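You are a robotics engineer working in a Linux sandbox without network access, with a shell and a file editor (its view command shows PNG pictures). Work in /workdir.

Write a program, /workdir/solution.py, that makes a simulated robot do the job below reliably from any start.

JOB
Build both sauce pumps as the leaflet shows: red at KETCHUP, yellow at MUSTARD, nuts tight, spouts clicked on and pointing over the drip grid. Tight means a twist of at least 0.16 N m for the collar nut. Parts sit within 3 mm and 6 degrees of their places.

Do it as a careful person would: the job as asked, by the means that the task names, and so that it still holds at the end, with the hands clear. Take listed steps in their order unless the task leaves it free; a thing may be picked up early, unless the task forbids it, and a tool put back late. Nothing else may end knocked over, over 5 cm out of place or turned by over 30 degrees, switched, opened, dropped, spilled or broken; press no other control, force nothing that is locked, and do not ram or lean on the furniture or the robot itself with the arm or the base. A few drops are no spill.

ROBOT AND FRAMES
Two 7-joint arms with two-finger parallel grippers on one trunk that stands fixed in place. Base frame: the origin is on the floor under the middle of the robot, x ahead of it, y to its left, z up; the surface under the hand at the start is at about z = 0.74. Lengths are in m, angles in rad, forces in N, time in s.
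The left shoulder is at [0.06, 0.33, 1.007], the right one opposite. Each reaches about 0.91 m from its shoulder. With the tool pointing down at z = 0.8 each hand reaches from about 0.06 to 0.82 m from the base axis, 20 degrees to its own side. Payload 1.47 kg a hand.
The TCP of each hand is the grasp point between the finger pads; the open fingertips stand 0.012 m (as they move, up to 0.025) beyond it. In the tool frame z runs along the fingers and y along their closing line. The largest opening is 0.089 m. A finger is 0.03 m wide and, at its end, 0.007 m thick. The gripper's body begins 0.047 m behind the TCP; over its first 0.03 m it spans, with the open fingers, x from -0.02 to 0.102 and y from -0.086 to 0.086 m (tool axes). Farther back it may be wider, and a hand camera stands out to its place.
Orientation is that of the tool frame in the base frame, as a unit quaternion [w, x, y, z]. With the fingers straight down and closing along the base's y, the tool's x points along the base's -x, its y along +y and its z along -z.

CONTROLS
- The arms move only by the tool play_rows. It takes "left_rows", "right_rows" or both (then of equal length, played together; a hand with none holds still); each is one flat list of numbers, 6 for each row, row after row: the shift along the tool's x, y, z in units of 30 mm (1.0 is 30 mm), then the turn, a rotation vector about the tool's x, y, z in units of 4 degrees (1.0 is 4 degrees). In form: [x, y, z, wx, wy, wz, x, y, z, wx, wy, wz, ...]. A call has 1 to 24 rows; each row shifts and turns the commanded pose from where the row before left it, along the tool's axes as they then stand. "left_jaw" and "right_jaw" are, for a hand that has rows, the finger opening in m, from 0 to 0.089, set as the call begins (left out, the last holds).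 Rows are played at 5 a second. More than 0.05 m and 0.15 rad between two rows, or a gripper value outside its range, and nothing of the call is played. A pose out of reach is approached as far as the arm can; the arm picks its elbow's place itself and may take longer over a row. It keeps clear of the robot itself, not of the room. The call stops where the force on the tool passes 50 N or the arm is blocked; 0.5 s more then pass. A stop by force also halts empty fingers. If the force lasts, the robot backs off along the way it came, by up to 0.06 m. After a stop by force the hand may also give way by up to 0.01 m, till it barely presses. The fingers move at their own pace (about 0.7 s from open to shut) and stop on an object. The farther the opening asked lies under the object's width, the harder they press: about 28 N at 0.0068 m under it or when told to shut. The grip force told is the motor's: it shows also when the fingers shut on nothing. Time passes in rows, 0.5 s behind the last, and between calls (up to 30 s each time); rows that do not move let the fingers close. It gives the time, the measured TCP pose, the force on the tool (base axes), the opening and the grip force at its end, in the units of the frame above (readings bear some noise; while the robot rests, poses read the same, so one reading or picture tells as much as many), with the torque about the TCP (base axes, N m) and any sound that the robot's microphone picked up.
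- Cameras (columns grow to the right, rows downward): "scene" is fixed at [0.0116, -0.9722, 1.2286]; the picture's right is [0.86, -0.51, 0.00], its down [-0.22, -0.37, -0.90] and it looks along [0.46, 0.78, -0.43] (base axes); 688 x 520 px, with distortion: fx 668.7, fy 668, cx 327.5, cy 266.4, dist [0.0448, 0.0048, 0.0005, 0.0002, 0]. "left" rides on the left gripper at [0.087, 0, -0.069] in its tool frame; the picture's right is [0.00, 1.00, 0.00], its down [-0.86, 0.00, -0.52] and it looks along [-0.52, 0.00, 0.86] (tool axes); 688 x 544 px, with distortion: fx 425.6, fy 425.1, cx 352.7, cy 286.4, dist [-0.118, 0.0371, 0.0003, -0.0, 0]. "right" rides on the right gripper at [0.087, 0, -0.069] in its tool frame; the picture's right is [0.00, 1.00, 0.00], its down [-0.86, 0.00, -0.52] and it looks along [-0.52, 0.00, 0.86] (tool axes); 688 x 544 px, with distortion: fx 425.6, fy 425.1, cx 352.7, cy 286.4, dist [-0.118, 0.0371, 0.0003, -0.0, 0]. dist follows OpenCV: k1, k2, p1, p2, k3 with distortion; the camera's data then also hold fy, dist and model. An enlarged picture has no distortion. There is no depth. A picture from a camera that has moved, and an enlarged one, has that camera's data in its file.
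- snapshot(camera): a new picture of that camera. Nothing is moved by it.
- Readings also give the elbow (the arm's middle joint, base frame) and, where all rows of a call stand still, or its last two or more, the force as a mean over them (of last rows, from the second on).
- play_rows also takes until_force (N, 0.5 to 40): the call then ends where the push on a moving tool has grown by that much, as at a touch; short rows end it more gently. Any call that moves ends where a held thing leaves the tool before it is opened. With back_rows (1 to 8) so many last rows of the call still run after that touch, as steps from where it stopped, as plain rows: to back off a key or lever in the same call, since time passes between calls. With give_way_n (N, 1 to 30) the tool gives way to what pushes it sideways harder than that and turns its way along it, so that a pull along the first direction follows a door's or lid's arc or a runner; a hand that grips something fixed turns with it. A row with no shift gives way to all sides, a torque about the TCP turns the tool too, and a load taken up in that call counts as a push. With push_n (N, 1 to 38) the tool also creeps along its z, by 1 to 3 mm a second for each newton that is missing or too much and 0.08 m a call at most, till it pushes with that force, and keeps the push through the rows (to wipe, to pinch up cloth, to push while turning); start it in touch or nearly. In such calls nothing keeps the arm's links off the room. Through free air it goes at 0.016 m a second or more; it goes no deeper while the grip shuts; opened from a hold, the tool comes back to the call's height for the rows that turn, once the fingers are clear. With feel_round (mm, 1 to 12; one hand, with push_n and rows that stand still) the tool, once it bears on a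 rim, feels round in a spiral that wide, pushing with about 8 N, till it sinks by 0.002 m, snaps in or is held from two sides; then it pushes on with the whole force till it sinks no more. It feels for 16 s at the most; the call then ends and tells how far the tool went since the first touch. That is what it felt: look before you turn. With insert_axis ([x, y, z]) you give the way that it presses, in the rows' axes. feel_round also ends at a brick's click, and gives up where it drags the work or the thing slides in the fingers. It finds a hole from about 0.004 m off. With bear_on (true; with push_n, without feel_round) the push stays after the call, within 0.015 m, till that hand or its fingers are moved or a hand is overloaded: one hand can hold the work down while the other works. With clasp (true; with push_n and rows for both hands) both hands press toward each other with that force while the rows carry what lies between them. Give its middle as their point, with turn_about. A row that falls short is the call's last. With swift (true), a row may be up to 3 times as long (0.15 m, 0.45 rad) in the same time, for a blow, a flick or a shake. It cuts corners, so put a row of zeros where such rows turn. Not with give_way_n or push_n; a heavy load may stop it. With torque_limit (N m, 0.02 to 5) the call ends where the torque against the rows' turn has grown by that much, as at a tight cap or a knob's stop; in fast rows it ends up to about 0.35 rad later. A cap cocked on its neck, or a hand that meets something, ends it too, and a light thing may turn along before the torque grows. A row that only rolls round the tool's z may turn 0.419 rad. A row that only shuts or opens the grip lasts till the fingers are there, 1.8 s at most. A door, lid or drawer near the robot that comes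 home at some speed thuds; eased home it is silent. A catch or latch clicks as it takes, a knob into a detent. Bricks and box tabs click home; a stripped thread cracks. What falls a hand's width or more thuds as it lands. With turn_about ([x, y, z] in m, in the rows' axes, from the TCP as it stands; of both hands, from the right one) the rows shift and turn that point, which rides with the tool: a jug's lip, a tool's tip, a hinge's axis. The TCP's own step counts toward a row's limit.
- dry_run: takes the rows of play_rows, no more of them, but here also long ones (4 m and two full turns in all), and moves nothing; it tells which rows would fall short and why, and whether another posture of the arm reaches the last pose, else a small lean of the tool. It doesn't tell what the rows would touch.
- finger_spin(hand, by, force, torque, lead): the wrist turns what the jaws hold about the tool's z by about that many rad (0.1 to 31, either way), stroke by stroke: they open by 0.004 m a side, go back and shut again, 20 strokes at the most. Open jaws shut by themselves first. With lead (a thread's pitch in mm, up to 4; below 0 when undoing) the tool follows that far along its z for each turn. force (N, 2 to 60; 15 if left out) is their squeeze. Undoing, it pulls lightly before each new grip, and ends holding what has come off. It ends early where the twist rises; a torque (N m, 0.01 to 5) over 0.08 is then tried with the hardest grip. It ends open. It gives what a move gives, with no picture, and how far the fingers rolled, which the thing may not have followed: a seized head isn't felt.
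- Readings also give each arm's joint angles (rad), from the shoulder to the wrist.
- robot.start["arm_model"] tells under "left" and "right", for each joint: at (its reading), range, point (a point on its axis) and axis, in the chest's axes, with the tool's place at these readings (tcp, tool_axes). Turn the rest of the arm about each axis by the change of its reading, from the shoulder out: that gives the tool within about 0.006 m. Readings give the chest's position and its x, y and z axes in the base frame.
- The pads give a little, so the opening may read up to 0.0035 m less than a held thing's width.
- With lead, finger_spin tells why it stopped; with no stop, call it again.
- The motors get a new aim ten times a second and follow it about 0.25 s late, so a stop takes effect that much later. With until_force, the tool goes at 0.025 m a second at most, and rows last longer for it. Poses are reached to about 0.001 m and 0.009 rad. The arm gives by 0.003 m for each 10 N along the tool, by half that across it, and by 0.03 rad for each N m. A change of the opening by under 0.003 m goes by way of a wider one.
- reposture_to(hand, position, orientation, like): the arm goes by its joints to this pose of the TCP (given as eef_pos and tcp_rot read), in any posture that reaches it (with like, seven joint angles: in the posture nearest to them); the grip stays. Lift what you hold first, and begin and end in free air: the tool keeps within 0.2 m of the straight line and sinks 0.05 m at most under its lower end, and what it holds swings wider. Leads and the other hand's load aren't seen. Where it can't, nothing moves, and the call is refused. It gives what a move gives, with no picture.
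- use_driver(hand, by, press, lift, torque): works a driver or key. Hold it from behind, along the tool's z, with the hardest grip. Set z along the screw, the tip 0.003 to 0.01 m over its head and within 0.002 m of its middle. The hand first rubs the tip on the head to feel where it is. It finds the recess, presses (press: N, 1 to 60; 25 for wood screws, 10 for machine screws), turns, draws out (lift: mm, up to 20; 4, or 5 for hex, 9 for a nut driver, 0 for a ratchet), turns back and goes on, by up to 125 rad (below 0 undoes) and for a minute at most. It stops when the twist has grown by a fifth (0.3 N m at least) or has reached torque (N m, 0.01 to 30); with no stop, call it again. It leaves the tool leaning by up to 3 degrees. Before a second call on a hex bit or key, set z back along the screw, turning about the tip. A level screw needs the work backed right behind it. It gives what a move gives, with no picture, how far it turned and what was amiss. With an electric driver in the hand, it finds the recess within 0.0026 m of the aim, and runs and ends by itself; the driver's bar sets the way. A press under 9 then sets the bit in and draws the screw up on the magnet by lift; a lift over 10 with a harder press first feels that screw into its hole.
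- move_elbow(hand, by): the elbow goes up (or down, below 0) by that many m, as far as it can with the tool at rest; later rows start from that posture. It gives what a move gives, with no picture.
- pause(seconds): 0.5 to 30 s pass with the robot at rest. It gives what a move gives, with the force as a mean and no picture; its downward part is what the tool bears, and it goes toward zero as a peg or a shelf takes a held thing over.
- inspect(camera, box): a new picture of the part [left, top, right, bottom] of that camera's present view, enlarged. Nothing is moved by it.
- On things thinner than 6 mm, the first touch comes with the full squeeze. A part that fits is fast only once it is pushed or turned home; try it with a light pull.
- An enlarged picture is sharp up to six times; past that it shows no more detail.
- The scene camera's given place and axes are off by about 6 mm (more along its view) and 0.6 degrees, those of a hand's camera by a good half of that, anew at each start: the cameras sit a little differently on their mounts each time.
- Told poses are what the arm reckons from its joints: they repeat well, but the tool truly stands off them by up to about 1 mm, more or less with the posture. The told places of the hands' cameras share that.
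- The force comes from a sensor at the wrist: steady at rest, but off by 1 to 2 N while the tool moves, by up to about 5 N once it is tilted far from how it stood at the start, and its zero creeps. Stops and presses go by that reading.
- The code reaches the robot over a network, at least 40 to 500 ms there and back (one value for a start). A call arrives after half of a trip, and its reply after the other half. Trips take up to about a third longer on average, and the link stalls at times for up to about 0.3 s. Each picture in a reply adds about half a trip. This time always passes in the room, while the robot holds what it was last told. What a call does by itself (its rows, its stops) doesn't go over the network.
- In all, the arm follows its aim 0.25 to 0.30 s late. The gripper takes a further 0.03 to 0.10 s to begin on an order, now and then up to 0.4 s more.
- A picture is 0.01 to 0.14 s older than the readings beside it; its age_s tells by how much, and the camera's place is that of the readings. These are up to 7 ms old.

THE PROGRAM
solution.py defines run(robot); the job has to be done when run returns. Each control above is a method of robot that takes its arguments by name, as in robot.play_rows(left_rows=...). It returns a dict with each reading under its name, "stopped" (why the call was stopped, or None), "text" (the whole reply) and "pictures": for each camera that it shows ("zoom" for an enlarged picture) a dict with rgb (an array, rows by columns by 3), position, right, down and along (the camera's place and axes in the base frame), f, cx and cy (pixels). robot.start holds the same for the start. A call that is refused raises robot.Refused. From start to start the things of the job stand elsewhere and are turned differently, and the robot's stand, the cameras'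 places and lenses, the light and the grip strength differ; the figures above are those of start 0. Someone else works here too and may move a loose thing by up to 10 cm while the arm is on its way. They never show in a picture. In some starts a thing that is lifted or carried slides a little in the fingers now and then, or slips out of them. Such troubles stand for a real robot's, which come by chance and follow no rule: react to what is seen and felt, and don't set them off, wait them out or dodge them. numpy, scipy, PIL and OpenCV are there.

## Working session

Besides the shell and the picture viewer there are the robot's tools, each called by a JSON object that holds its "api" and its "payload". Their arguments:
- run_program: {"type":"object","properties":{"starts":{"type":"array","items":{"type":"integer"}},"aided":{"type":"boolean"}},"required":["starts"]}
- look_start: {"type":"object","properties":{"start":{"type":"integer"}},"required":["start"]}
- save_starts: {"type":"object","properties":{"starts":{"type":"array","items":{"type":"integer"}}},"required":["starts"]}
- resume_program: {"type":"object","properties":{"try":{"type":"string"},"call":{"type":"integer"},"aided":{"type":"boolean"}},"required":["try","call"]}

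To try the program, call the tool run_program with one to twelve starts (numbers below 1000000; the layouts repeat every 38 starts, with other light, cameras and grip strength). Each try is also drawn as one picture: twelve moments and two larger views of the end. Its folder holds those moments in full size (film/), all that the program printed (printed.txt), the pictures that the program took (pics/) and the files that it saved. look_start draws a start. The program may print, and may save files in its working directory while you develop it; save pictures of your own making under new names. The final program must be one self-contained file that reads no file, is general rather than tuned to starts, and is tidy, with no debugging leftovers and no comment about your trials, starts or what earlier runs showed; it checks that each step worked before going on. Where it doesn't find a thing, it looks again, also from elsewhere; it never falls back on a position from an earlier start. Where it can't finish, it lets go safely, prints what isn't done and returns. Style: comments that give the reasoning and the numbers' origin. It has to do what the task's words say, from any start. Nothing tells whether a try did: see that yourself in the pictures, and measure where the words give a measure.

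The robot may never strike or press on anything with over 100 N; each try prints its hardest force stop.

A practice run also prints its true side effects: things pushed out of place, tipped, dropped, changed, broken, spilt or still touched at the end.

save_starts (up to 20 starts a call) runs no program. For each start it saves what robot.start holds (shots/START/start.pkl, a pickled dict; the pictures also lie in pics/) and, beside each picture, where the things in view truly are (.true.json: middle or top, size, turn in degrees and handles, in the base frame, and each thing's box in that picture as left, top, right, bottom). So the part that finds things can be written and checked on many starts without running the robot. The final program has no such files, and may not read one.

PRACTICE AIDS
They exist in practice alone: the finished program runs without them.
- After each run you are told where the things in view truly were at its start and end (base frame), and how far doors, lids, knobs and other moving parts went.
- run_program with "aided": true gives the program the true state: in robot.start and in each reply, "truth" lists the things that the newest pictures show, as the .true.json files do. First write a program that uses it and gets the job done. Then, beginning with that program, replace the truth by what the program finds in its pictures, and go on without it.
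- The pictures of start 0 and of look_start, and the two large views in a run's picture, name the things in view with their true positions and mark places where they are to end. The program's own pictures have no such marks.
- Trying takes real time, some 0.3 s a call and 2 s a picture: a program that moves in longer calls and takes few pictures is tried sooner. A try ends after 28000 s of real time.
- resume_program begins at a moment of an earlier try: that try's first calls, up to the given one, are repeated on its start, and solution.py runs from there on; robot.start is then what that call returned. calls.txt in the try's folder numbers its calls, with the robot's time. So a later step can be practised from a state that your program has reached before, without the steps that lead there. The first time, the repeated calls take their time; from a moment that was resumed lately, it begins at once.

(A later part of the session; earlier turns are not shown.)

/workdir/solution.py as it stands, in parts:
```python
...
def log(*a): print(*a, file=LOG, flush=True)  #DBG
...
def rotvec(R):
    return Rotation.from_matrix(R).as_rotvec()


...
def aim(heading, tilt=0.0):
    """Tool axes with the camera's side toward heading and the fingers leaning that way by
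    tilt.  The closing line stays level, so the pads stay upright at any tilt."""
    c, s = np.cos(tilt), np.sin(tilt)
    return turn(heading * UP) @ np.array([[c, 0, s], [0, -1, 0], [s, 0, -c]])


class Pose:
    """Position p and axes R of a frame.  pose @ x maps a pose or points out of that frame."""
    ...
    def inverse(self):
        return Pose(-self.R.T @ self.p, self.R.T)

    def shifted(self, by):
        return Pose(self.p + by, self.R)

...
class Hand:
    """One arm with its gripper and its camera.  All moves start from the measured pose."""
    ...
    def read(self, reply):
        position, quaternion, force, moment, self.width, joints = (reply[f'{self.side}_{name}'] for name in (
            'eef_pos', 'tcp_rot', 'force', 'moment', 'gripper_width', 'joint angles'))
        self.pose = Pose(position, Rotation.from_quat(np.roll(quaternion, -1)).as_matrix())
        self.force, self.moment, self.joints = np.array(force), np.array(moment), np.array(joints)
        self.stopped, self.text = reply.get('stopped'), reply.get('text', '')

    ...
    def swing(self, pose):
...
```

```bash
cd /workdir; grep -l "left the tool" runs/0[0-2]*/log.txt runs/0[0-2]*/printed.txt 2>/dev/null | grep -v 024; for f in $(grep -l "left the tool" runs/0[01]*/log.txt runs/02[0-3]*/log.txt); do echo == $f; grep -B7 -m2 "left the tool" $f | cut -c1-210; done | head -70
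```

```text
runs/009_start0/log.txt
runs/010_start0/log.txt
runs/017_start0/log.txt
runs/018_start0/log.txt
== runs/009_start0/log.txt
197.4 line r [ 0.2146 -0.3597  0.8941] err [-0.4  0.3  0.1] [2. 0. 2.] w 0.03 0.0 f [-0.5  0.1  0.4] m [-0.02 -0.07  0.  ] q [-0.18 -1.31 -0.    3.08 -0.    1.37 -0.19] 
look spring [ 0.215  -0.3599  0.74  ] 0.73 0.85
200.1 line r [ 0.2153 -0.3593  0.8505] err [0.3 0.6 0.2] [6. 0. 0.] w 0.0453 0.0 f [-0.4 -0.1  0.1] m [ 0.   -0.05 -0.01] q [ 0.34 -1.47 -0.7   3.15 -0.7   1.46  0.35] 
202.2 line r [ 0.2162 -0.3604  0.8099] err [ 1.2 -0.5  9.6] [2. 0. 2.] w 0.0453 0.0 f [ 0.  -0.1  0.6] m [0.   0.01 0.  ] q [ 0.62 -2.02 -1.32  3.16 -1.31  2.02  0.65]  right hand out of reach, approached as fa
203.6 fix r [ 0.2155 -0.36    0.81  ] err [ 0.5 -0.1  0.1] [ 2.  0. -0.] w 0.0453 0.1 f [ 0.2 -0.1  0.5] m [ 0.    0.04 -0.01] q [ 0.62 -2.02 -1.32  3.17 -1.3   2.02  0.65] 
205.0 fix r [ 0.2153 -0.3602  0.81  ] err [ 0.8 -0.4  0.1] [-0.  8.  0.] w 0.0453 0.0 f [-0.1 -0.3  0.1] m [ 0.03 -0.01 -0.01] q [ 0.64 -2.01 -1.31  3.16 -1.3   2.02  0.65] 
207.3 shut r [ 0.2153 -0.3602  0.81  ] err [ 0.8 -0.4  0.1] [-2.  8.  0.] w 0.0225 27.7 f [-0.1 -0.5  0.3] m [ 0.05 -0.02 -0.01] q [ 0.64 -2.01 -1.31  3.16 -1.3   2.02  0.65] 
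210.1 lift r [ 0.2151 -0.3599  1.0092] err [ -0.2   0.3 -30.8] [-2. -4. -2.] w 0.0 20.7 f [-0.4 -0.3  0.1] m [ 0.04 -0.05  0.  ] q [ 0.97 -1.52 -0.48  2.66 -0.51  1.94  0.74] stopped in row 7 (right hand): the 
== runs/010_start0/log.txt
7.9 swing r [ 0.2972 -0.3847  1.    ] err [-0.8  0.3  0. ] [-2. -2.  0.] w 0.0888 0.1 f [-0.4  0.1  0.3] m [-0.02 -0.05 -0.01] q [-0.21 -0.84 -0.01  2.62 -0.01  1.36 -0.22] [-0.23 -0.84  0.    2.62  0.    1.36 
10.0 line r [ 0.2979 -0.3851  0.8601] err [-0.1 -0.1  0.1] [0. 0. 2.] w 0.0357 0.0 f [0.  0.1 0.7] m [-0.01 -0.01  0.  ] q [-0.21 -0.68 -0.02  2.95 -0.02  0.87 -0.22] 
11.2 line r [ 0.2973 -0.3847  0.8277] err [-0.7  0.3 -0.3] [0. 4. 2.] w 0.0357 0.2 f [0.  0.5 0.2] m [-0.09  0.01 -0.01] q [-0.21 -0.58 -0.02  3.   -0.02  0.72 -0.22] 
12.7 line r [ 0.2973 -0.385   0.7779] err [-0.7  0.  -0.1] [0. 2. 2.] w 0.0357 0.1 f [0.  0.3 0.6] m [-0.05  0.   -0.01] q [-0.21 -0.34 -0.03  3.04 -0.02  0.45 -0.22] 
14.0 fix r [ 0.2977 -0.3851  0.7778] err [-0.7 -0.1 -0.2] [0. 0. 2.] w 0.0357 0.0 f [ 0.1 -0.1  0.6] m [ 0.02  0.02 -0.01] q [-0.21 -0.34 -0.03  3.04 -0.02  0.44 -0.22] 
16.2 shut r [ 0.2985 -0.3855  0.7779] err [ 0.1 -0.5 -0.1] [0. 0. 0.] w 0.0321 28.1 f [0.3 0.3 0.5] m [ 0.08  0.02 -0.01] q [-0.21 -0.34 -0.03  3.04 -0.02  0.44 -0.22] 
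18.9 lift r [ 0.2977 -0.3857  1.0402] err [-0.8 -0.2  0.2] [0. 0. 2.] w 0.0321 28.0 f [ 0.4  0.1 -0.3] m [-0.02  0.07  0.  ] q [-0.22 -0.83 -0.01  2.5  -0.01  1.47 -0.22] 
21.8 swing r [0.4394 0.0069 1.0426] err [ 1.4 -9.4  2.6] [-10.   7. -29.] w 0.0 23.0 f [-0.2  0.6  0.1] m [-0.07 -0.02  0.  ] q [ 0.61  0.11  0.13  1.7  -0.02  1.35 -0.77] [ 0.74  0.11  0.    1.69  0.    1.33 -
== runs/017_start0/log.txt
   T nut [0.377, -0.067, 0.879] 47.0 cyl -10.0 rel -1023.0 lid -95.0 pl 0.882 z 0.913 f [-0.4  0.4  1.1] mz [np.float64(0.01)]
591.3 press r [ 0.3784 -0.0652  0.9129] err [ 0.4  0.7 -0.1] [-2.  0. -2.] w 0.0273 3.4 f [-6.1 -4.  19.3] m [-0.34  0.27  0.  ] q [ 0.51 -0.12  0.18  2.33  0.02  0.93 -2.16] 
592.6 roll r [ 0.3794 -0.0648  0.9133] err [1.  0.4 0.4] [  0.   2. -45.] w 0.0255 0.0 f [-0.7  0.1  1.6] m [-0.1   0.    0.01] q [ 0.51 -0.11  0.18  2.33  0.02  0.93 -2.12] stopped in row 2 (right hand): the t
    q7 -2.121
   T top push 20 lim 0.14 STOP
   T nut [0.378, -0.067, 0.879] 42.0 cyl -14.0 rel -1024.0 lid -95.0 pl 0.882 z 0.9133 f [-0.2  0.1  1.2] mz [np.float64(0.0)]
596.0 press r [ 0.3801 -0.0636  0.9129] err [ 0.7  1.2 -0.4] [-2. -2. -2.] w 0.0273 3.5 f [-5.6 -3.8 19.9] m [-0.32  0.3   0.  ] q [ 0.51 -0.11  0.18  2.32  0.02  0.93 -2.12] 
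597.5 roll r [ 0.382  -0.0634  0.9132] err [1.9 0.2 0.3] [   4.   -1. -193.] w 0.0261 0.1 f [-0.6  0.   1.7] m [-0.1  -0.02  0.  ] q [ 0.5  -0.1   0.19  2.32  0.02  0.93 -1.93] stopped in row 3 (right hand): th
    q7 -1.927
   T top push 20 lim 0.17 STOP
   T nut [0.377, -0.067, 0.879] 36.0 cyl -21.0 rel -1023.0 lid -95.0 pl 0.882 z 0.9132 f [-0.8  0.   1.1] mz [np.float64(0.0)]
600.8 press r [ 0.3826 -0.0621  0.9129] err [ 0.6  1.3 -0.3] [-2. -1.  0.] w 0.0273 4.6 f [-6.2 -3.9 21. ] m [-0.43  0.37  0.01] q [ 0.5  -0.1   0.19  2.31  0.02  0.93 -1.92] 
602.4 roll r [ 0.3847 -0.0624  0.9132] err [ 2.1 -0.3  0.3] [   2.    1. -170.] w 0.0261 0.5 f [-0.7  0.3  2.1] m [-0.11  0.    0.  ] q [ 0.49 -0.1   0.2   2.31  0.02  0.93 -1.76] stopped in row 3 (right hand):
== runs/018_start0/log.txt
    q7 -0.232
   T top 1 lim 0.24 STOP
   T nut [0.378, -0.067, 0.879] 93.0 cyl 37.0 rel -1024.0 lid -95.0 pl 0.882 z 0.913 f [-1.1 -0.1  2. ] mz [np.float64(0.01)]
565.8 unload r [ 0.3775 -0.0687  0.9164] err [-0.1 -0.2 -0.2] [ 2. -4. -1.] w 0.0288 0.1 f [-0.7  0.3  0.1] m [-0.07 -0.11  0.  ] q [ 0.45 -0.14  0.23  2.34  0.04  0.93 -0.23] 
567.1 line r [ 0.3758 -0.0677  0.9152] err [-0.2  0.3 -0.6] [ 1.  3. -0.] w 0.0288 0.0 f [-0.1  0.4 -0.3] m [-0.09 -0.05  0.  ] q [ 0.45 -0.13  0.23  2.34  0.04  0.93 -0.23] 
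568.3 touch r [ 0.3756 -0.068   0.9131] err [-0.4  0.   0.3] [0. 0. 1.] w 0.0288 0.1 f [-0.6  0.4  0.2] m [-0.09 -0.09  0.  ] q [ 0.45 -0.13  0.23  2.35  0.04  0.93 -0.23] 
570.8 press r [ 0.3765 -0.068   0.9126] err [ 3.4  2.1 -0.5] [ 6. -4. -0.] w 0.0309 4.7 f [-9.1 -7.4 35.2] m [-0.23  0.41  0.03] q [ 0.45 -0.13  0.23  2.35  0.04  0.92 -0.24] 
577.1 roll r [ 0.3785 -0.0661  0.9128] err [2.  1.9 0.2] [  -6.    0. -309.] w 0.0285 0.0 f [-1.6 -0.3  4.6] m [-0.08 -0.02  0.  ] q [ 0.43 -0.12  0.26  2.34  0.04  0.92  0.08] stopped in row 17 (right hand): t
--
581.0 line r [ 0.376  -0.0682  0.9158] err [ 0.  -0.2  0. ] [ 1. -4. -0.] w 0.0285 0.0 f [-0.1  0.2  0.3] m [-0.07 -0.01  0.  ] q [ 0.43 -0.14  0.25  2.35  0.04  0.93  0.08] 
582.6 touch r [ 0.3762 -0.0682  0.913 ] err [ 0.2 -0.2  0.2] [0. 0. 0.] w 0.0285 0.0 f [-0.4  0.2  1.1] m [-0.1  -0.04  0.  ] q [ 0.43 -0.14  0.25  2.35  0.04  0.92  0.08] stopped in row 1 (right hand): the for
585.1 press r [ 0.3766 -0.0676  0.9125] err [ 2.9  2.7 -0.5] [ 3. -3.  0.] w 0.0303 5.3 f [-8.6 -5.7 36.2] m [-0.42  0.31  0.04] q [ 0.43 -0.13  0.25  2.35  0.04  0.91  0.08] 
594.0 roll r [ 0.3809 -0.0682  0.9124] err [ 4.3 -0.6 -0.1] [  -4.   -9. -474.] w 0.0303 5.9 f [ 1.7 -5.6 36.3] m [-0.71  0.31  0.23] q [ 0.4  -0.12  0.28  2.34  0.03  0.91  0.56] 
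    q7 0.559
   T top 1 lim 0.32 free
   T nut [0.376, -0.066, 0.878] 74.0 cyl 26.0 rel -1032.0 lid -98.0 pl 0.882 z 0.9124 f [ 1.7 -5.8 36.8] mz [np.float64(0.1)]
596.8 unload r [ 0.3794 -0.0688  0.913 ] err [ -1.5  -0.6 -13.4] [ 7. 12. -6.] w 0.0285 0.1 f [-1.5  0.1  2.4] m [-0.12  0.01 -0.01] q [ 0.4  -0.13  0.28  2.34  0.04  0.92  0.55] stopped in row 2 (right hand): 
```

```bash
cd /workdir; sed -n '/STEP ball yellow/,$p' runs/024_start5/log.txt | cut -c1-200; grep -B3 "STEP ball yellow" runs/024_start5/log.txt | cut -c1-200; echo; sed -n '/STEP spring yellow/,$p' runs/024_start1/log.txt | cut -c1-215 | head -40
```

```text
STEP ball yellow c331 cpu 56 wall 562
ROUTE ball [521.8 -336.2 744.0 y4.3 t0.0] right [8.1 0.0 29.3 y0.0 t8.6] cost 1.62 opening 0.028
REFUSED reposture_to it found no way there; nothing moved
SETBACK the left arm refused a move: it found no way there; nothing moved
ROUTE ball [521.8 -336.2 744.0 y4.3 t0.0] right [8.1 0.0 29.3 y0.0 t8.6] cost 1.62 opening 0.028
REFUSED reposture_to it found no way there; nothing moved
SETBACK the left arm refused a move: it found no way there; nothing moved
    c334 499.1 l repo  [269.6 580.6 1129.9 y51.7 t0.2] w28.4 f [0.5 0.1 0.4] mz-0.02 q3=-0.0 q7=0.0
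END [['grid', 'jar', 'lid', 'cylinder', 'ball'], ['jar', 'lid', 'cylinder']] cpu 57
    c327 490.2 l play rows=2 [462.0 -124.8 948.5 y-46.8 t8.6] w28.4 f [0.2 0.3 0.4] mz-0.01 q3=0.0 q7=0.0
    c328 492.3 l play rows=7 [433.4 -93.7 948.5 y-48.3 t31.0] w28.4 f [ 0.2 -0.1  0.3] mz-0.02 q3=0.1 q7=0.0
  bore c330 TRUTH [0.3 0.8 0. ] y-119 t26
STEP ball yellow c331 cpu 56 wall 562

STEP spring yellow c415 cpu 53 wall 763
ROUTE spring [802.6 198.8 740.0 y-0.0 t0.0] left [3.0 0.0 63.7 y0.0 t17.2] cost 1.16 opening 0.034
    c416 710.9 r repo  [269.3 -580.2 1130.5 y-51.3 t0.3] w34.0 f [ 0.6 -0.2  0.1] mz0.00 q3=-0.0 q7=0.0
    c417 713.5 l repo  [783.4 203.7 859.9 y-14.8 t17.2] w44.0 f [1.2 0.3 0.3] mz-0.02 q3=0.0 q7=-0.1
  measure spring c419 share 0.86 any [802.9 198.6 740.0 y-0.0 t0.0] moved [ 0.3 -0.3 -0. ] TRUTH [-0.9 -0.6  0.5] y136 t0
    c421 718.2 l play rows=2 jaw=0.034 [805.1 198.2 832.1 y-15.2 t17.1] w34.0 f [ 0.8 -0.3  0.2] mz0.00 q3=0.0 q7=-0.1
    c422 719.5 l play rows=2 [806.2 197.6 830.3 y-14.9 t17.3] w34.0 f [ 0.4 -0.1  0.1] mz-0.01 q3=0.0 q7=-0.1
    c423 721.8 l play rows=7 force=4.0 [806.2 197.3 804.5 y-14.9 t17.3] w34.0 f [ 0.8 -0.2 -0.2] mz-0.01 q3=0.0 q7=-0.1
    c424 723.1 l play rows=2 [805.2 197.8 803.5 y-14.9 t17.3] w34.0 f [ 0.8 -0.2 -0.2] mz-0.01 q3=0.0 q7=-0.1
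    c425 724.9 l play rows=4 jaw=0.0 [806.0 198.4 804.3 y-14.7 t17.2] w23.2 f [ 1.  -0.3  0.6] mz-0.01 q3=0.0 q7=-0.1
  held spring c427 share 0.79/0.85 foot [-0.3  0.1  0.7] grip [-0.6 -0.1  0.5] turn [-0.2  0.4 -0. ] fit TRUTH [ 0.4 -0.2  2.3] y136 t1 dead TRUTH [ 0.1 -0.1  1.5] y136 t1
    c429 729.7 l play rows=2 [805.4 197.9 839.0 y-14.9 t17.0] w23.2 f [ 0.6  0.  -0.6] mz-0.01 q3=0.0 q7=-0.1
    c430 732.1 l play rows=5 [800.6 199.2 988.4 y-14.9 t17.0] w23.2 f [ 0.7 -0.4 -0.8] mz0.00 q3=0.0 q7=-0.1
    c431 734.8 l repo  [525.6 -140.3 988.7 y-52.2 t17.2] w23.2 f [ 0.6  0.  -0.5] mz-0.03 q3=0.0 q7=-0.2
    c432 737.0 l play rows=3 [522.6 -142.4 943.8 y-52.2 t17.2] w23.2 f [ 0.5  0.3 -0.3] mz-0.03 q3=0.0 q7=-0.1
  measure cylinder c434 share 0.98 pale [547.4 -172.8 771.0 y-52.2 t0.0] moved [-0.9 -0.1  0. ] TRUTH [-0.4 -1.2  0.3] y-54 t0
  held spring c437 share 0.87/0.93 foot [-1.1  0.2  1.2] grip [-1.3  0.1  1. ] turn [-0.1  0.4 -0. ] fit TRUTH [ 0.9 -0.6  2.4] y99 t1 dead TRUTH [ 0.3 -0.   1. ] y99 t1
    c439 745.3 l play rows=3 [521.9 -142.4 994.5 y-52.2 t17.2] w23.2 f [ 0.7  0.1 -0.6] mz-0.03 q3=0.0 q7=-0.1
    c440 746.7 l repo  [550.0 -175.4 994.0 y-52.2 t17.2] w23.2 f [ 0.7  0.2 -0.6] mz-0.03 q3=0.0 q7=-0.1
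    c441 748.1 l play rows=2 [549.1 -175.0 957.3 y-51.7 t17.2] w23.2 f [ 0.7  0.  -0.4] mz-0.02 q3=0.0 q7=-0.1
  above [547.1 -172.7 893.0 y-51.9 t0.0] TRUTH [-0.1  0.7  1.5] y99 t0
    c442 749.9 l play rows=10 force=4.0 [549.2 -175.1 947.0 y-51.7 t17.1] w23.2 f [0.5 0.2 0.1] mz-0.02 q3=0.0 q7=-0.1 stopped in row 5 (left hand): the force on the tool changed by as much as was asked; the command
    c443 767.5 l play rows=2 n=6 round=3 [547.8 -175.6 945.5 y-52.0 t17.8] w23.2 f [ 2.5 -1.5  5.7] mz-0.04 q3=0.0 q7=-0.1 the left tool went since the first touch: [-0.0012, -0.0002, -0.0013]
  depth left 30.7
    c444 769.0 l play rows=8 force=4.0 [547.6 -175.2 945.6 y-51.1 t17.7] w23.2 f [ 1.9 -0.7  1.1] mz-0.04 q3=0.0 q7=-0.1 stopped in row 3 (left hand): the force on the tool changed by as much as was asked; the comma
    c445 786.4 l play rows=2 n=6 round=3 [548.0 -176.4 945.1 y-48.6 t17.5] w23.2 f [ 1.5 -1.6  5.4] mz-0.02 q3=0.0 q7=-0.0 the left tool went since the first touch: [0.0008, -0.0012, -0.0005]
  depth left 30.3
    c446 787.9 l play rows=8 force=4.0 [548.2 -176.1 945.1 y-47.8 t17.7] w23.2 f [ 1.1 -1.5  1.3] mz-0.02 q3=0.0 q7=-0.0 stopped in row 3 (left hand): the force on the tool changed by as much as was asked; the comma
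    c447 805.3 l play rows=2 n=6 round=3 [549.7 -175.9 944.8 y-47.5 t17.4] w23.2 f [ 0.9 -1.8  5.5] mz-0.01 q3=0.0 q7=-0.0 the left tool went since the first touch: [0.0012, -0.0006, -0.0003]
  depth left 30.0
    c448 806.6 l play rows=2 [549.1 -174.0 952.0 y-51.5 t16.7] w23.2 f [ 0.6 -0.2 -0.3] mz-0.01 q3=0.1 q7=-0.1
    c449 808.4 l play rows=3 [548.9 -173.8 994.7 y-51.6 t16.8] w23.2 f [0.7 0.1 0. ] mz-0.02 q3=0.1 q7=-0.1
    c450 809.8 l repo  [522.7 -140.9 993.5 y-52.2 t17.0] w23.2 f [ 0.7  0.1 -0.6] mz-0.03 q3=0.0 q7=-0.1
    c451 811.3 l play rows=3 [523.5 -141.9 944.7 y-52.3 t17.2] w23.2 f [ 0.6  0.  -0.3] mz-0.02 q3=0.0 q7=-0.1
  measure cylinder c453 share 0.95 pale [545.3 -171.7 771.0 y-52.2 t0.0] moved [-2.2  1.1  0. ] TRUTH [-0.3 -0.3  0.3] y-45 t0
  held spring c456 share 0.75/0.92 foot [-17.1  -0.2   8.8] grip [-12.4  -0.2  11.7] turn [ 0.1 -6.9 -0. ] fit TRUTH [ 4.3 -7.1 15.5] y99 t9 dead TRUTH [-1.9  1.3  1.9] y99 t9
    c458 819.7 l play rows=3 [523.6 -142.0 994.7 y-52.3 t17.2] w23.2 f [ 0.6 -0.2 -0.3] mz-0.01 q3=0.0 q7=-0.1
    c459 821.1 l repo  [549.7 -177.4 994.5 y-52.1 t24.2] w23.2 f [ 0.5 -0.1  0.2] mz-0.01 q3=-0.0 q7=-0.2
    c460 822.4 l play rows=2 [549.7 -177.6 972.1 y-51.6 t24.2] w23.2 f [ 0.4 -0.3 -0.3] mz0.00 q3=-0.0 q7=-0.2
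  above [545.3 -171.9 892.9 y-51.9 t0.1] TRUTH [ 3.7 -5.1 16.6] y100 t2
```

```bash
cd /workdir; sed -n '/STEP nut red/,$p' runs/024_start13/log.txt | cut -c1-235 | sed 's/stopped in row/STOP/; s/(right hand): the force on the tool changed.*/force/; s/q3=[-0-9.]* //' | head -72
```

```text
STEP nut red c493 cpu 64 wall 882
ROUTE nut [675.6 369.6 740.0 y0.0 t0.0] left [0.0 0.0 26.9 y0.0 t0.0] cost 0.24 opening 0.056
    c494 831.9 r repo  [269.5 -580.2 1129.2 y-51.4 t0.2] w27.6 f [0.1 0.2 0.1] mz-0.01 q7=0.0
    c495 835.1 l repo  [675.4 370.5 830.0 y-59.7 t0.1] w27.6 f [ 0.2  0.3 -0.2] mz0.01 q7=-1.1
  measure nut c497 share 0.96 dark [675.4 369.8 740.0 y0.0 t0.0] moved [-0.3  0.2 -0. ] TRUTH [-0.4  0.2 -0.5] y-7 t0
    c499 840.3 l play rows=2 jaw=0.056 [675.7 368.9 792.5 y-60.4 t0.0] w55.6 f [ 0.3 -0.1 -0.5] mz0.00 q7=-1.1
    c500 841.5 l play rows=2 [675.3 369.8 792.4 y-59.8 t0.0] w55.6 f [ 0.3  0.3 -0.6] mz0.00 q7=-1.1
    c501 843.8 l play rows=7 force=4.0 [674.9 370.1 766.2 y-59.8 t0.1] w55.6 f [ 0.1  0.2 -0.2] mz0.00 q7=-1.1
    c502 845.0 l play rows=2 [676.5 369.2 767.6 y-59.8 t0.1] w55.6 f [ 0.3  0.3 -0.6] mz0.00 q7=-1.1
    c503 846.8 l play rows=4 jaw=0.0 [676.5 369.3 767.6 y-59.8 t0.0] w43.7 f [ 0.5  0.1 -0.5] mz0.00 q7=-1.1
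  held nut c505 share 0.96/0.96 foot [-0.5 -0.3  0.6] grip [-0.5 -0.3  0.6] turn [0.1 0.  0. ] fit TRUTH [ 0.  -0.7  1.1] y-8 t0 dead TRUTH [ 0.  -0.2  0.5] y-8 t0
    c507 851.5 l play rows=2 [676.3 370.0 802.7 y-59.8 t0.4] w43.7 f [ 0.2  0.3 -0.5] mz0.00 q7=-1.1
    c508 853.0 l play rows=2 [676.5 370.1 827.8 y-59.9 t0.4] w43.7 f [ 0.2  0.4 -0.3] mz0.00 q7=-1.1
    c509 855.2 l repo  [567.1 -21.6 1003.0 y-40.4 t0.2] w43.7 f [ 0.5 -0.2 -0.7] mz-0.01 q7=-0.1
  measure red plunger c511 share 0.92 red [581.8 -34.2 832.0 y-40.5 t0.0] moved [-0.1 -0.1  0. ] TRUTH [-0.8  0.2 -0. ] y-113 t0
  held nut c514 share 0.99/0.99 foot [ 0.3 -0.  -0.1] grip [ 0.3 -0.  -0.1] turn [ 0.1 -0.  -0. ] fit TRUTH [-0.4 -0.2  0.2] y12 t0 dead TRUTH [-0.2 -0.4  0.3] y12 t0
    c516 863.0 l play rows=2 [582.3 -34.6 970.5 y-40.3 t0.2] w43.7 f [ 0.3  0.  -0.3] mz0.00 q7=-0.1
    c517 864.3 l play rows=2 [582.7 -35.5 969.0 y-40.5 t0.2] w43.7 f [ 0.3  0.2 -0.6] mz0.00 q7=-0.1
  above [581.8 -34.8 941.4 y-40.6 t0.2] TRUTH [ 0.1 -0.2  0.1] y12 t0
    c518 868.1 l play rows=15 force=4.0 [583.4 -35.1 910.2 y-40.5 t0.2] w43.7 f [-0.1  0.1  0.1] mz0.00 q7=-0.1 STOP 15 (left hand): the force on the tool changed by as much as was asked; the commanded pose now l
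  depth left -0.9
    c519 869.9 l play rows=4 jaw=0.056 [583.4 -35.1 910.2 y-40.5 t0.2] w55.6 f [ 0.3  0.2 -0.2] mz0.00 q7=-0.1
    c520 871.2 l play rows=2 [583.5 -34.7 938.9 y-40.5 t0.2] w55.6 f [ 0.  -0.1 -0.2] mz0.00 q7=-0.1
    c521 872.7 l play rows=2 [582.8 -34.3 963.7 y-40.5 t0.2] w55.6 f [ 0.1  0.3 -0.4] mz0.00 q7=-0.1
  measure nut c523 share 0.96 dark [581.2 -34.4 875.0 y-40.6 t0.0] moved [-1.3  0.  -0. ] TRUTH [-0.2  0.4  0.5] y12 t0
  seat True [-0.6 -0.2 -0. ] 44.8
STEP tight nut red c524 cpu 66 wall 929
NUT right [581.2 -34.4 919.1 y127.0 t0.0] 3.3600000000000003
    c525 877.2 l play rows=2 [582.7 -34.1 988.5 y-40.5 t0.2] w55.6 f [ 0.1  0.3 -0.5] mz0.00 q7=-0.1
    c526 880.0 l repo  [269.2 579.7 1130.0 y51.6 t0.1] w55.6 f [ 0.1 -0.1 -0.3] mz0.00 q7=0.0
    c527 883.0 r repo  [581.2 -33.7 997.8 y126.9 t0.1] w27.6 f [-0.3 -0.3  0. ] mz-0.01 q7=-1.7
    c528 884.8 r play rows=2 jaw=0.029 [581.1 -35.5 975.0 y127.0 t0.2] w28.8 f [-0.2  0.1  0.1] mz-0.01 q7=-1.7
    c529 886.2 r play rows=3 [581.4 -34.3 931.5 y127.0 t0.2] w28.8 f [0.  0.2 0.1] mz0.00 q7=-1.7
    c530 887.6 r play rows=3 [581.5 -33.8 923.9 y127.0 t0.3] w28.8 f [-0.3  0.2  0.1] mz-0.01 q7=-1.7
    c531 888.9 r play rows=2 [581.1 -34.7 923.9 y127.0 t0.3] w28.8 f [-0.3  0.1  0.3] mz-0.01 q7=-1.7
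    c532 890.3 r play rows=4 force=3.0 [581.6 -34.5 919.7 y127.0 t0.1] w28.8 f [-0.1  0.3  1.1] mz-0.01 q7=-1.7 STOP 3 force
    c533 891.7 r play rows=3 n=12 [582.1 -34.1 919.5 y127.0 t0.1] w29.3 f [-2.2 -1.4 11. ] mz0.00 q7=-1.7
    c534 893.2 r play rows=3 n=12 [581.7 -34.3 919.5 y127.0 t0.3] w29.3 f [-0.2  0.  11.4] mz0.00 q7=-1.7
    c535 899.0 r play rows=24 n=12 [581.7 -33.6 918.6 y-65.6 t0.1] w29.3 f [-1.1  1.  11.9] mz0.03 q7=1.5
    c536 900.2 r play rows=2 [580.6 -34.8 918.6 y-65.6 t0.3] w28.8 f [-0.5  1.2  3.5] mz0.00 q7=1.5
    c537 901.5 r play rows=2 [580.0 -35.8 923.3 y-65.7 t0.5] w28.8 f [-0.1  0.   0. ] mz-0.02 q7=1.5
  stroke foot 0.8745 twist 0.040 [ 0.5817 -0.0336  0.8935] [('lid', [0.581, -0.034, 0.852], -146.0), ('der', [0.581, -0.035, 0.827], -7.0), ('nut', [0.581, -0.035, 0.884], 179.0)]
    c538 907.1 r play rows=24 [581.0 -34.5 923.3 y104.7 t0.4] w28.8 f [-0.3  0.2 -0.1] mz0.01 q7=-1.3
    c539 908.7 r play rows=4 [580.9 -34.4 923.4 y127.0 t0.1] w28.8 f [-0.2  0.4  0.3] mz0.01 q7=-1.7
    c540 910.1 r play rows=4 force=3.0 [581.2 -34.1 918.8 y127.0 t0.1] w28.8 f [0.2 0.5 0.7] mz0.00 q7=-1.7 STOP 3 force
    c541 911.5 r play rows=3 n=12 [581.7 -33.7 918.7 y127.0 t0.3] w29.5 f [-2.8 -1.5 12.1] mz-0.01 q7=-1.7
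    c542 913.0 r play rows=3 n=12 [581.1 -34.2 918.7 y127.0 t0.5] w29.5 f [-0.4  0.7 11.7] mz-0.02 q7=-1.7
    c543 918.6 r play rows=24 n=12 [582.3 -34.6 917.3 y-65.6 t0.1] w29.3 f [ 0.2  1.3 10.9] mz0.01 q7=1.5
    c544 919.8 r play rows=2 [579.5 -35.8 917.7 y-65.6 t0.8] w29.3 f [1.2 0.5 2.3] mz-0.02 q7=1.5
    c545 921.0 r play rows=2 [579.7 -35.8 922.7 y-65.6 t0.8] w28.8 f [-0.2  0.1  0. ] mz-0.01 q7=1.5
  stroke foot 0.8732 twist 0.000 [ 0.5823 -0.0346  0.8922] [('lid', [0.581, -0.035, 0.852], -146.0), ('der', [0.581, -0.035, 0.827], -8.0), ('nut', [0.581, -0.035, 0.882], -12.0)]
    c546 926.7 r play rows=24 [581.3 -34.5 922.4 y105.1 t0.1] w28.8 f [-0.3  0.1  0.1] mz-0.02 q7=-1.3
    c547 928.3 r play rows=4 [581.1 -34.4 922.4 y127.1 t0.3] w28.8 f [0.  0.2 0.1] mz-0.01 q7=-1.7
    c548 929.8 r play rows=5 force=3.0 [581.7 -33.5 917.5 y127.0 t0.1] w28.8 f [-0.1  0.2  0.3] mz-0.01 q7=-1.7 STOP 3 force
    c549 931.2 r play rows=3 n=12 [581.8 -33.3 917.3 y127.0 t0.1] w29.5 f [-2.5 -1.4 11.8] mz-0.01 q7=-1.7
    c550 932.7 r play rows=3 n=12 [581.3 -33.6 917.3 y127.0 t0.4] w29.5 f [ 0.5  0.5 12.5] mz-0.01 q7=-1.7
    c551 938.3 r play rows=24 n=12 [582.1 -35.1 916.3 y-65.3 t0.3] w29.3 f [ 0.6 -0.2 11.1] mz0.03 q7=1.5
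    c552 939.6 r play rows=2 [580.1 -35.7 916.5 y-65.3 t0.7] w29.3 f [1.  0.  3.3] mz0.00 q7=1.5
    c553 940.8 r play rows=2 [579.0 -35.8 921.7 y-65.3 t1.0] w28.8 f [0.1 0.1 0. ] mz-0.01 q7=1.5
  stroke foot 0.8722 twist 0.040 [ 0.582  -0.0351  0.8912] [('lid', [0.581, -0.034, 0.852], -146.0), ('der', [0.58, -0.035, 0.827], -8.0), ('nut', [0.58, -0.035, 0.881], 156.0)]
    c554 946.4 r play rows=24 [581.3 -34.5 921.0 y104.9 t0.0] w28.8 f [-0.1  0.1  0. ] mz-0.01 q7=-1.3
    c555 948.1 r play rows=4 [581.1 -34.3 921.2 y127.2 t0.0] w28.8 f [0.2 0.2 0. ] mz-0.01 q7=-1.6
    c556 949.5 r play rows=4 force=3.0 [581.5 -33.9 916.6 y127.1 t0.0] w28.8 f [0.  0.1 0.6] mz-0.01 q7=-1.6 STOP 3 force
    c557 950.9 r play rows=3 n=12 [581.9 -33.5 916.5 y127.1 t0.3] w29.5 f [-1.8 -1.3 12.1] mz-0.01 q7=-1.6
    c558 952.3 r play rows=3 n=12 [581.3 -33.9 916.5 y127.1 t0.4] w29.5 f [ 0.2  0.  11.6] mz0.00 q7=-1.6
    c559 957.9 r play rows=24 n=12 [581.1 -34.7 915.1 y-65.3 t0.3] w29.5 f [-1.3 -0.5 12.4] mz0.01 q7=1.6
    c560 959.2 r play rows=2 [579.9 -35.4 915.6 y-65.4 t0.5] w29.3 f [1.  0.7 2.2] mz0.00 q7=1.6
    c561 960.4 r play rows=2 [579.5 -35.6 920.4 y-65.3 t0.7] w28.8 f [-0.1 -0.1 -0.2] mz-0.01 q7=1.6
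  stroke foot 0.8710 twist 0.020 [ 0.581  -0.0347  0.89  ] [('lid', [0.581, -0.034, 0.852], -146.0), ('der', [0.581, -0.035, 0.827], -8.0), ('nut', [0.581, -0.035, 0.88], -37.0)]
    c562 966.2 r play rows=24 [581.2 -33.8 921.1 y105.0 t0.3] w28.8 f [0.1 0.3 0.1] mz-0.01 q7=-1.3
    c563 967.8 r play rows=4 [581.3 -33.8 920.8 y126.9 t0.3] w28.8 f [-0.2  0.1  0.2] mz-0.01 q7=-1.6
    c564 969.1 r play rows=2 [581.5 -34.7 919.9 y126.8 t0.5] w28.8 f [-0.2  0.4  0.1] mz0.00 q7=-1.6
```

```bash
cd /workdir; sed -n '/c564 /,$p' runs/024_start13/log.txt | cut -c1-235 | sed 's/stopped in row/STOP/; s/(right hand): the force on the tool changed.*/force/; s/q3=[-0-9.]* //; s/play rows=/R/' | grep -v "R24 \[\|R4 \[" | head -42; grep "stroke\|NUT\|SETB" runs/024_start17/log.txt | cut -c1-200
```

```text
    c564 969.1 r R2 [581.5 -34.7 919.9 y126.8 t0.5] w28.8 f [-0.2  0.4  0.1] mz0.00 q7=-1.6
    c565 970.5 r R4 force=3.0 [581.8 -34.5 915.4 y126.8 t0.5] w28.8 f [-0.3 -0.2  0.8] mz0.00 q7=-1.6 STOP 3 force
    c566 971.9 r R3 n=12 [582.5 -33.9 915.3 y126.8 t0.1] w29.3 f [-3.  -1.6 11.2] mz-0.01 q7=-1.6
    c567 973.4 r R3 n=12 [581.4 -34.7 915.3 y126.8 t0.4] w29.3 f [ 0.7  0.3 10.6] mz-0.01 q7=-1.6
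    c568 979.0 r R24 n=12 [581.2 -34.0 914.3 y-65.5 t0.3] w29.5 f [-1.1  0.8 12.1] mz0.02 q7=1.6
    c569 980.3 r R2 [579.4 -35.4 914.5 y-65.4 t0.3] w29.3 f [0.8 0.9 2.9] mz0.00 q7=1.6
    c570 981.6 r R2 [579.8 -36.7 918.4 y-65.5 t0.7] w28.8 f [-0.2  0.1 -0.2] mz-0.02 q7=1.6
  stroke foot 0.8702 twist 0.020 [ 0.5811 -0.034   0.8892] [('lid', [0.581, -0.034, 0.852], -147.0), ('der', [0.581, -0.035, 0.827], -9.0), ('nut', [0.581, -0.035, 0.879], 131.0)]
    c573 990.0 r R2 [581.8 -34.4 918.8 y127.0 t0.6] w28.8 f [-0.1  0.3 -0.2] mz-0.01 q7=-1.6
    c574 991.5 r R4 force=3.0 [581.8 -34.3 914.5 y127.0 t0.5] w28.8 f [0.  0.2 0.9] mz0.00 q7=-1.6 STOP 3 force
    c575 992.9 r R3 n=12 [582.3 -33.9 914.4 y127.0 t0.5] w29.5 f [-3.2 -1.  11.2] mz-0.04 q7=-1.6
    c576 994.3 r R3 n=12 [581.4 -34.4 914.3 y127.0 t0.7] w29.5 f [-0.1 -0.5 11.4] mz-0.01 q7=-1.6
    c577 999.9 r R24 n=12 [581.9 -34.1 913.8 y-65.3 t0.5] w29.3 f [-0.4 -0.1 12.9] mz0.06 q7=1.6
    c578 1001.2 r R2 [580.3 -34.9 914.0 y-65.4 t1.0] w29.3 f [0.3 0.6 4.4] mz0.00 q7=1.6
    c579 1002.4 r R2 [579.3 -35.7 917.0 y-65.4 t1.3] w28.8 f [ 0.   0.2 -0.4] mz0.00 q7=1.6
  stroke foot 0.8697 twist 0.070 [ 0.5819 -0.0339  0.8887] [('lid', [0.581, -0.034, 0.852], -147.0), ('der', [0.581, -0.034, 0.827], -73.0), ('nut', [0.581, -0.034, 0.879], -40.0)]
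    c582 1011.2 r R5 force=3.0 [582.0 -33.9 914.0 y126.6 t0.3] w28.8 f [-0.2 -0.1  0.6] mz-0.01 q7=-1.6 STOP 3 force
    c583 1012.6 r R3 n=12 [582.2 -33.8 913.7 y126.7 t0.3] w29.5 f [-3.1 -0.9 12.5] mz-0.02 q7=-1.6
    c584 1014.0 r R3 n=24 [581.5 -34.2 913.6 y126.7 t0.6] w30.0 f [-3.3 -1.5 22.6] mz-0.01 q7=-1.6
    c585 1016.0 r R3 n=36 [581.1 -34.4 913.2 y126.6 t1.0] w30.7 f [-5.1 -2.8 35.4] mz-0.04 q7=-1.6
    c586 1017.4 r R3 n=36 [578.9 -35.8 912.9 y126.8 t2.0] w31.9 f [-1.2  0.5 34.2] mz-0.01 q7=-1.6
    c587 1023.0 r R24 n=36 [578.5 -33.3 912.6 y72.3 t2.5] w30.7 f [-2.5  2.4 35.6] mz0.22 q7=-0.7
    c588 1024.3 r R2 [577.5 -34.5 913.1 y72.0 t1.8] w29.3 f [ 2.1  5.3 18.8] mz0.07 q7=-0.7
    c589 1025.7 r R2 [575.4 -38.1 914.1 y71.8 t1.5] w28.1 f [0.5 0.  1.1] mz-0.01 q7=-0.7 STOP 2 (right hand): the held thing left the tool; the commanded pose is now the measured one
SETBACK the right hand was stopped: STOP 2 (right hand): the held thing left the tool; the commanded pose is now the measured one
NUT right [581.2 -34.4 919.1 y127.0 t0.0] 3.3600000000000003
    c590 1027.2 r R3 [575.2 -37.5 988.4 y71.8 t1.5] w28.1 f [0.1 0.2 0.3] mz0.00 q7=-0.7
    c591 1029.4 r repo  [581.9 -34.7 988.7 y127.2 t0.1] w28.1 f [-0.1  0.6 -0.1] mz-0.01 q7=-1.7
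    c592 1030.6 r R2 jaw=0.029 [580.9 -34.1 974.0 y126.6 t0.1] w28.1 f [0.2 0.4 0.1] mz0.00 q7=-1.7
    c593 1032.0 r R3 [581.0 -34.9 931.0 y127.1 t0.1] w28.1 f [0.  0.6 0.2] mz0.01 q7=-1.7
    c594 1033.5 r R3 [581.1 -34.0 924.7 y127.0 t0.4] w28.1 f [0.2 0.2 0. ] mz-0.01 q7=-1.7
    c595 1034.7 r R2 [581.5 -34.3 923.7 y127.1 t0.1] w28.1 f [-0.1  0.3  0. ] mz0.00 q7=-1.7
    c596 1036.3 r R4 force=3.0 [582.1 -33.9 913.8 y127.0 t0.1] w28.1 f [-0.1  0.2  0.8] mz0.00 q7=-1.7 STOP 4 force
    c597 1037.8 r R3 n=12 [582.5 -33.5 913.7 y127.0 t0.1] w28.8 f [-2.5 -1.3 12.4] mz0.01 q7=-1.7
    c598 1039.2 r R3 n=12 [581.8 -33.9 913.5 y127.0 t0.3] w28.8 f [-0.5 -0.5 11.6] mz0.00 q7=-1.7
    c599 1044.8 r R24 n=12 [583.2 -35.1 913.5 y-65.3 t0.1] w28.3 f [ 0.1 -0.4 13.3] mz0.06 q7=1.5
    c600 1046.1 r R2 [580.6 -35.1 916.7 y-65.3 t0.4] w28.1 f [ 0.2  0.3 -0.2] mz0.00 q7=1.5
    c601 1047.3 r R2 [580.4 -35.2 924.6 y-65.3 t0.4] w28.1 f [ 0.3  0.1 -0.3] mz-0.01 q7=1.5
  stroke foot 0.8694 twist 0.060 [ 0.5832 -0.0351  0.8884] [('lid', [0.58, -0.035, 0.852], -150.0), ('der', [0.58, -0.035, 0.827], 121.0), ('nut', [0.58, -0.035, 0.879], 139.0)]
    c604 1055.9 r R2 [581.4 -35.1 918.9 y127.1 t0.1] w28.1 f [0.4 0.4 0. ] mz0.00 q7=-1.7
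    c605 1057.4 r R5 force=3.0 [581.6 -35.0 913.7 y127.0 t0.1] w28.1 f [-0.3  0.   0.4] mz0.00 q7=-1.7 STOP 3 force
    c606 1058.8 r R3 n=12 [582.1 -34.5 913.5 y127.0 t0.1] w28.8 f [-2.5 -1.3 12.1] mz-0.01 q7=-1.7
NUT right [620.7 -99.5 919.1 y119.8 t0.0] 3.3600000000000003
  stroke foot 0.8744 twist 0.030 [ 0.621  -0.0999  0.8934] [('der', [0.619, -0.1, 0.827], -33.0), ('lid', [0.62, -0.101, 0.852], 74.0)]
  stroke foot 0.8734 twist 0.020 [ 0.6202 -0.1002  0.8924] [('der', [0.62, -0.1, 0.827], -33.0), ('lid', [0.621, -0.101, 0.852], 73.0)]
  stroke foot 0.8722 twist 0.020 [ 0.6215 -0.0994  0.8912] [('der', [0.62, -0.1, 0.827], -34.0), ('lid', [0.621, -0.101, 0.852], 73.0)]
  stroke foot 0.8711 twist 0.030 [ 0.621  -0.1     0.8901] [('der', [0.621, -0.1, 0.827], -34.0), ('lid', [0.621, -0.1, 0.852], 73.0)]
  stroke foot 0.8701 twist 0.020 [ 0.6219 -0.0999  0.8891] [('der', [0.62, -0.1, 0.827], -35.0), ('lid', [0.621, -0.101, 0.852], 73.0)]
SETBACK the right hand was stopped: stopped in row 2 (right hand): the held thing left the tool; the commanded pose is now the measured one
NUT right [620.7 -99.5 919.1 y119.8 t0.0] 3.3600000000000003
  stroke foot 0.8695 twist 0.080 [ 0.6213 -0.0988  0.8885] [('der', [0.62, -0.101, 0.827], -138.0), ('lid', [0.62, -0.102, 0.852], 71.0)]
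  stroke foot 0.8687 twist 0.300 [ 0.6204 -0.099   0.8877] [('der', [0.618, -0.103, 0.827], -179.0), ('lid', [0.618, -0.103, 0.852], 69.0)]
  stroke foot 0.8687 twist 0.271 [ 0.6214 -0.0992  0.8877] [('der', [0.618, -0.102, 0.827], 137.0), ('lid', [0.618, -0.103, 0.852], 67.0)]
SETBACK the right hand was stopped: stopped in row 3 (right hand): the held thing left the tool; the commanded pose is now the measured one
```

```bash
cd /workdir; cat > dev/e16.py <<'EOF'
def run(robot):
    h=Hand(robot,'right'); P=Pose([0.55,-0.2,1.05],aim(0.2)); h.swing(P); C=[P]
    def play(name,poses,still=1,**o):
        steps=[a.inverse()@b for a,b in zip(C+poses,poses)]
        rows=[np.r_[s.p/0.03,rotvec(s.R)/np.radians(4)] for s in steps]+[np.zeros(6)]*still
        r=robot.play_rows(right_rows=np.ravel(rows).tolist(),**o); h.read(r)
        if poses: C[0]=poses[-1]
        log(name,((h.pose.p-C[0].p)*1e3).round(1),(rotvec(h.pose.R@C[0].R.T)*1e3).round(0),h.stopped or '')
    def sh(x,y,z): return C[0].shifted(np.array([x,y,z])*1e-3)
    log('swing',((h.pose.p-P.p)*1e3).round(1))
    for i in range(2): play('zero',[],2)
    for i in range(4): play('tiny',[sh(0.01,0,0)])
    for i in range(6): play('x.3',[sh(0.3,0,0)])
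    for i in range(3):
        play('down',[sh(0,0,-20)]); play('up',[sh(0,0,20)])
    for i in range(3):
        play('down4',[sh(0,0,-20)],4); play('up4',[sh(0,0,20)],4)
    for i in range(3):
        play('side',[sh(20,20,0)]); play('back',[sh(-20,-20,0)])
    for i in range(4):
        play('lower',[sh(0,0,-5*k) for k in (1,2,3)],until_force=4)
    for i in range(3):
        play('lower0',[sh(0,0,-2)],0,until_force=4)
    r=robot.pause(seconds=3); h.read(r); log('pause',((h.pose.p-C[0].p)*1e3).round(1))
    for i in range(6):
        e=h.pose.p-C[0].p; play('fix',[C[0].shifted(-e*0.5)])
EOF
cat src/*.py dev/e16.py > solution.py
```

```text
(no output)
```

{"api": "run_program", "payload": {"starts": [9], "aided": true}}

```text
start 9: the program ran to its end; ended at 56 s after 45 calls; force stops 0; side effects: none; picture: runs/025_start9/film.png
truly, at the start (base frame, m): sauce pump stand middle [0.457, -0.138, 0.773], turned -152.0 degrees; drip grid middle [0.398, -0.435, 0.753], turned -90.0 degrees; red sauce jar middle [0.61, 0.21, 0.794], turned -91.0 degrees; pump lid middle [0.608, 0.09, 0.755], turned -91.0 degrees; pump cylinder middle [0.515, 0.236, 0.8], turned -91.0 degrees; valve ball middle [0.666, -0.043, 0.748], turned -94.0 degrees; return spring middle [0.359, 0.258, 0.771], turned 36.0 degrees; red-tipped plunger middle [0.514, 0.178, 0.794], turned -91.0 degrees; portion ring middle [0.548, 0.37, 0.747], turned 14.0 degrees; yellow sauce jar middle [0.625, -0.495, 0.794], turned -90.0 degrees; pump lid middle [0.625, -0.375, 0.755], turned -90.0 degrees; pump cylinder middle [0.737, -0.39, 0.796], turned 98.0 degrees; valve ball middle [0.442, -0.587, 0.748], turned -138.0 degrees; return spring middle [0.728, -0.151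, 0.767], turned -10.0 degrees; yellow-tipped plunger middle [0.53, -0.462, 0.794], turned -90.0 degrees; portion ring middle [0.72, -0.282, 0.747], turned -97.0 degrees
truly, at the end (base frame, m): sauce pump stand middle [0.457, -0.138, 0.773], turned -152.0 degrees; drip grid middle [0.398, -0.435, 0.753], turned -90.0 degrees; red sauce jar middle [0.61, 0.21, 0.794], turned -91.0 degrees; pump lid middle [0.608, 0.09, 0.755], turned -91.0 degrees; pump cylinder middle [0.515, 0.236, 0.8], turned -91.0 degrees; valve ball middle [0.666, -0.043, 0.748], turned -94.0 degrees; return spring middle [0.359, 0.258, 0.771], turned 36.0 degrees; red-tipped plunger middle [0.514, 0.178, 0.794], turned -91.0 degrees; portion ring middle [0.548, 0.37, 0.747], turned 14.0 degrees; yellow sauce jar middle [0.625, -0.495, 0.794], turned -90.0 degrees; pump lid middle [0.625, -0.375, 0.755], turned -90.0 degrees; pump cylinder middle [0.737, -0.39, 0.796], turned 98.0 degrees; valve ball middle [0.442, -0.587, 0.748], turned -138.0 degrees; return spring middle [0.728, -0.151, 0.767], turned -10.0 degrees; yellow-tipped plunger middle [0.53, -0.462, 0.794], turned -90.0 degrees; portion ring middle [0.72, -0.282, 0.747], turned -97.0 degrees
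```

```bash
cd /workdir; grep -v "^    c" runs/025_start9/log.txt
```

```text
swing [ 0.  -0.3 -0.2]
zero [-0.3 -0.1  0.3] [ 0. -2.  0.] 
zero [-0.3 -0.1  0.3] [ 0. -2.  0.] 
tiny [-0.3 -0.1  0.3] [ 0. -2.  0.] 
tiny [-0.3 -0.1  0.3] [ 0. -2.  0.] 
tiny [-0.3 -0.1  0.3] [ 0. -2.  0.] 
tiny [-0.3 -0.1  0.3] [ 0. -2.  0.] 
x.3 [-0.6 -0.1  0.3] [ 0. -2.  0.] 
x.3 [-0.1 -0.1  0.1] [ 0. -2.  0.] 
x.3 [-0.4 -0.1  0.1] [ 0. -2.  0.] 
x.3 [-0.7 -0.1  0.1] [ 0. -2.  0.] 
x.3 [-0.  -0.7  0. ] [ 0. -2.  0.] 
x.3 [-0.3 -0.6  0. ] [ 0. -2.  0.] 
down [0.6 0.1 0.2] [0. 0. 0.] 
up [-0.1 -0.2  0. ] [0. 0. 0.] 
down [-0.   0.   0.3] [0. 0. 0.] 
up [-0.1 -0.1 -0.1] [ 0. -2.  0.] 
down [-0.3 -0.2 -0.5] [0. 0. 0.] 
up [-0.2 -0.3 -0.2] [ 0. -2.  0.] 
down4 [ 0.1 -0.3 -0.2] [ 0. -2.  0.] 
up4 [-0.  -0.3  0.2] [ 0. -2.  0.] 
down4 [ 0.1 -0.4  0.2] [ 0. -2.  0.] 
up4 [-0.  -0.2 -0.1] [ 0. -2.  0.] 
down4 [ 0.1 -0.3 -0.2] [ 0. -2.  0.] 
up4 [ 0.3 -0.5 -0.1] [ 0. -2.  0.] 
side [-0.1  0.4 -0.3] [ 0. -2.  0.] 
back [-0.3 -0.6  0. ] [ 0. -2.  0.] 
side [ 0.2 -0.3 -0.4] [0. 0. 0.] 
back [ 0.2 -0.7 -0.2] [ 0. -2.  0.] 
side [ 0.3  0.  -0.5] [0. 0. 0.] 
back [ 0.5 -0.2 -0.4] [ 0. -2.  0.] 
lower [ 0.1 -0.1  0.1] [ 0. -2.  0.] 
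lower [-0.  -0.2 -0. ] [0. 0. 0.] 
lower [ 0.2 -0.2 -0.1] [0. 0. 0.] 
lower [-0.1 -0.2 -0.1] [ 0. -2.  0.] 
lower0 [-0.2 -0.1 -0.1] [0. 0. 0.] 
lower0 [-0.2  0.  -0.2] [0. 0. 0.] 
lower0 [-0.1 -0.1 -0.1] [ 0. -2.  0.] 
pause [-0.1 -0.1 -0.1]
fix [-0.2 -0.1 -0.2] [ 0. -2.  0.] 
fix [-0.3 -0.2 -0.2] [ 0. -2.  0.] 
fix [-0.5 -0.3 -0.3] [ 0. -2.  0.] 
fix [ 0.2 -0.9  0.2] [ 0. -2.  0.] 
fix [-0.4  0.   0.5] [ 0. -2.  0.] 
fix [ 0.3 -0.2  0.3] [ 0. -2.  0.] 
```

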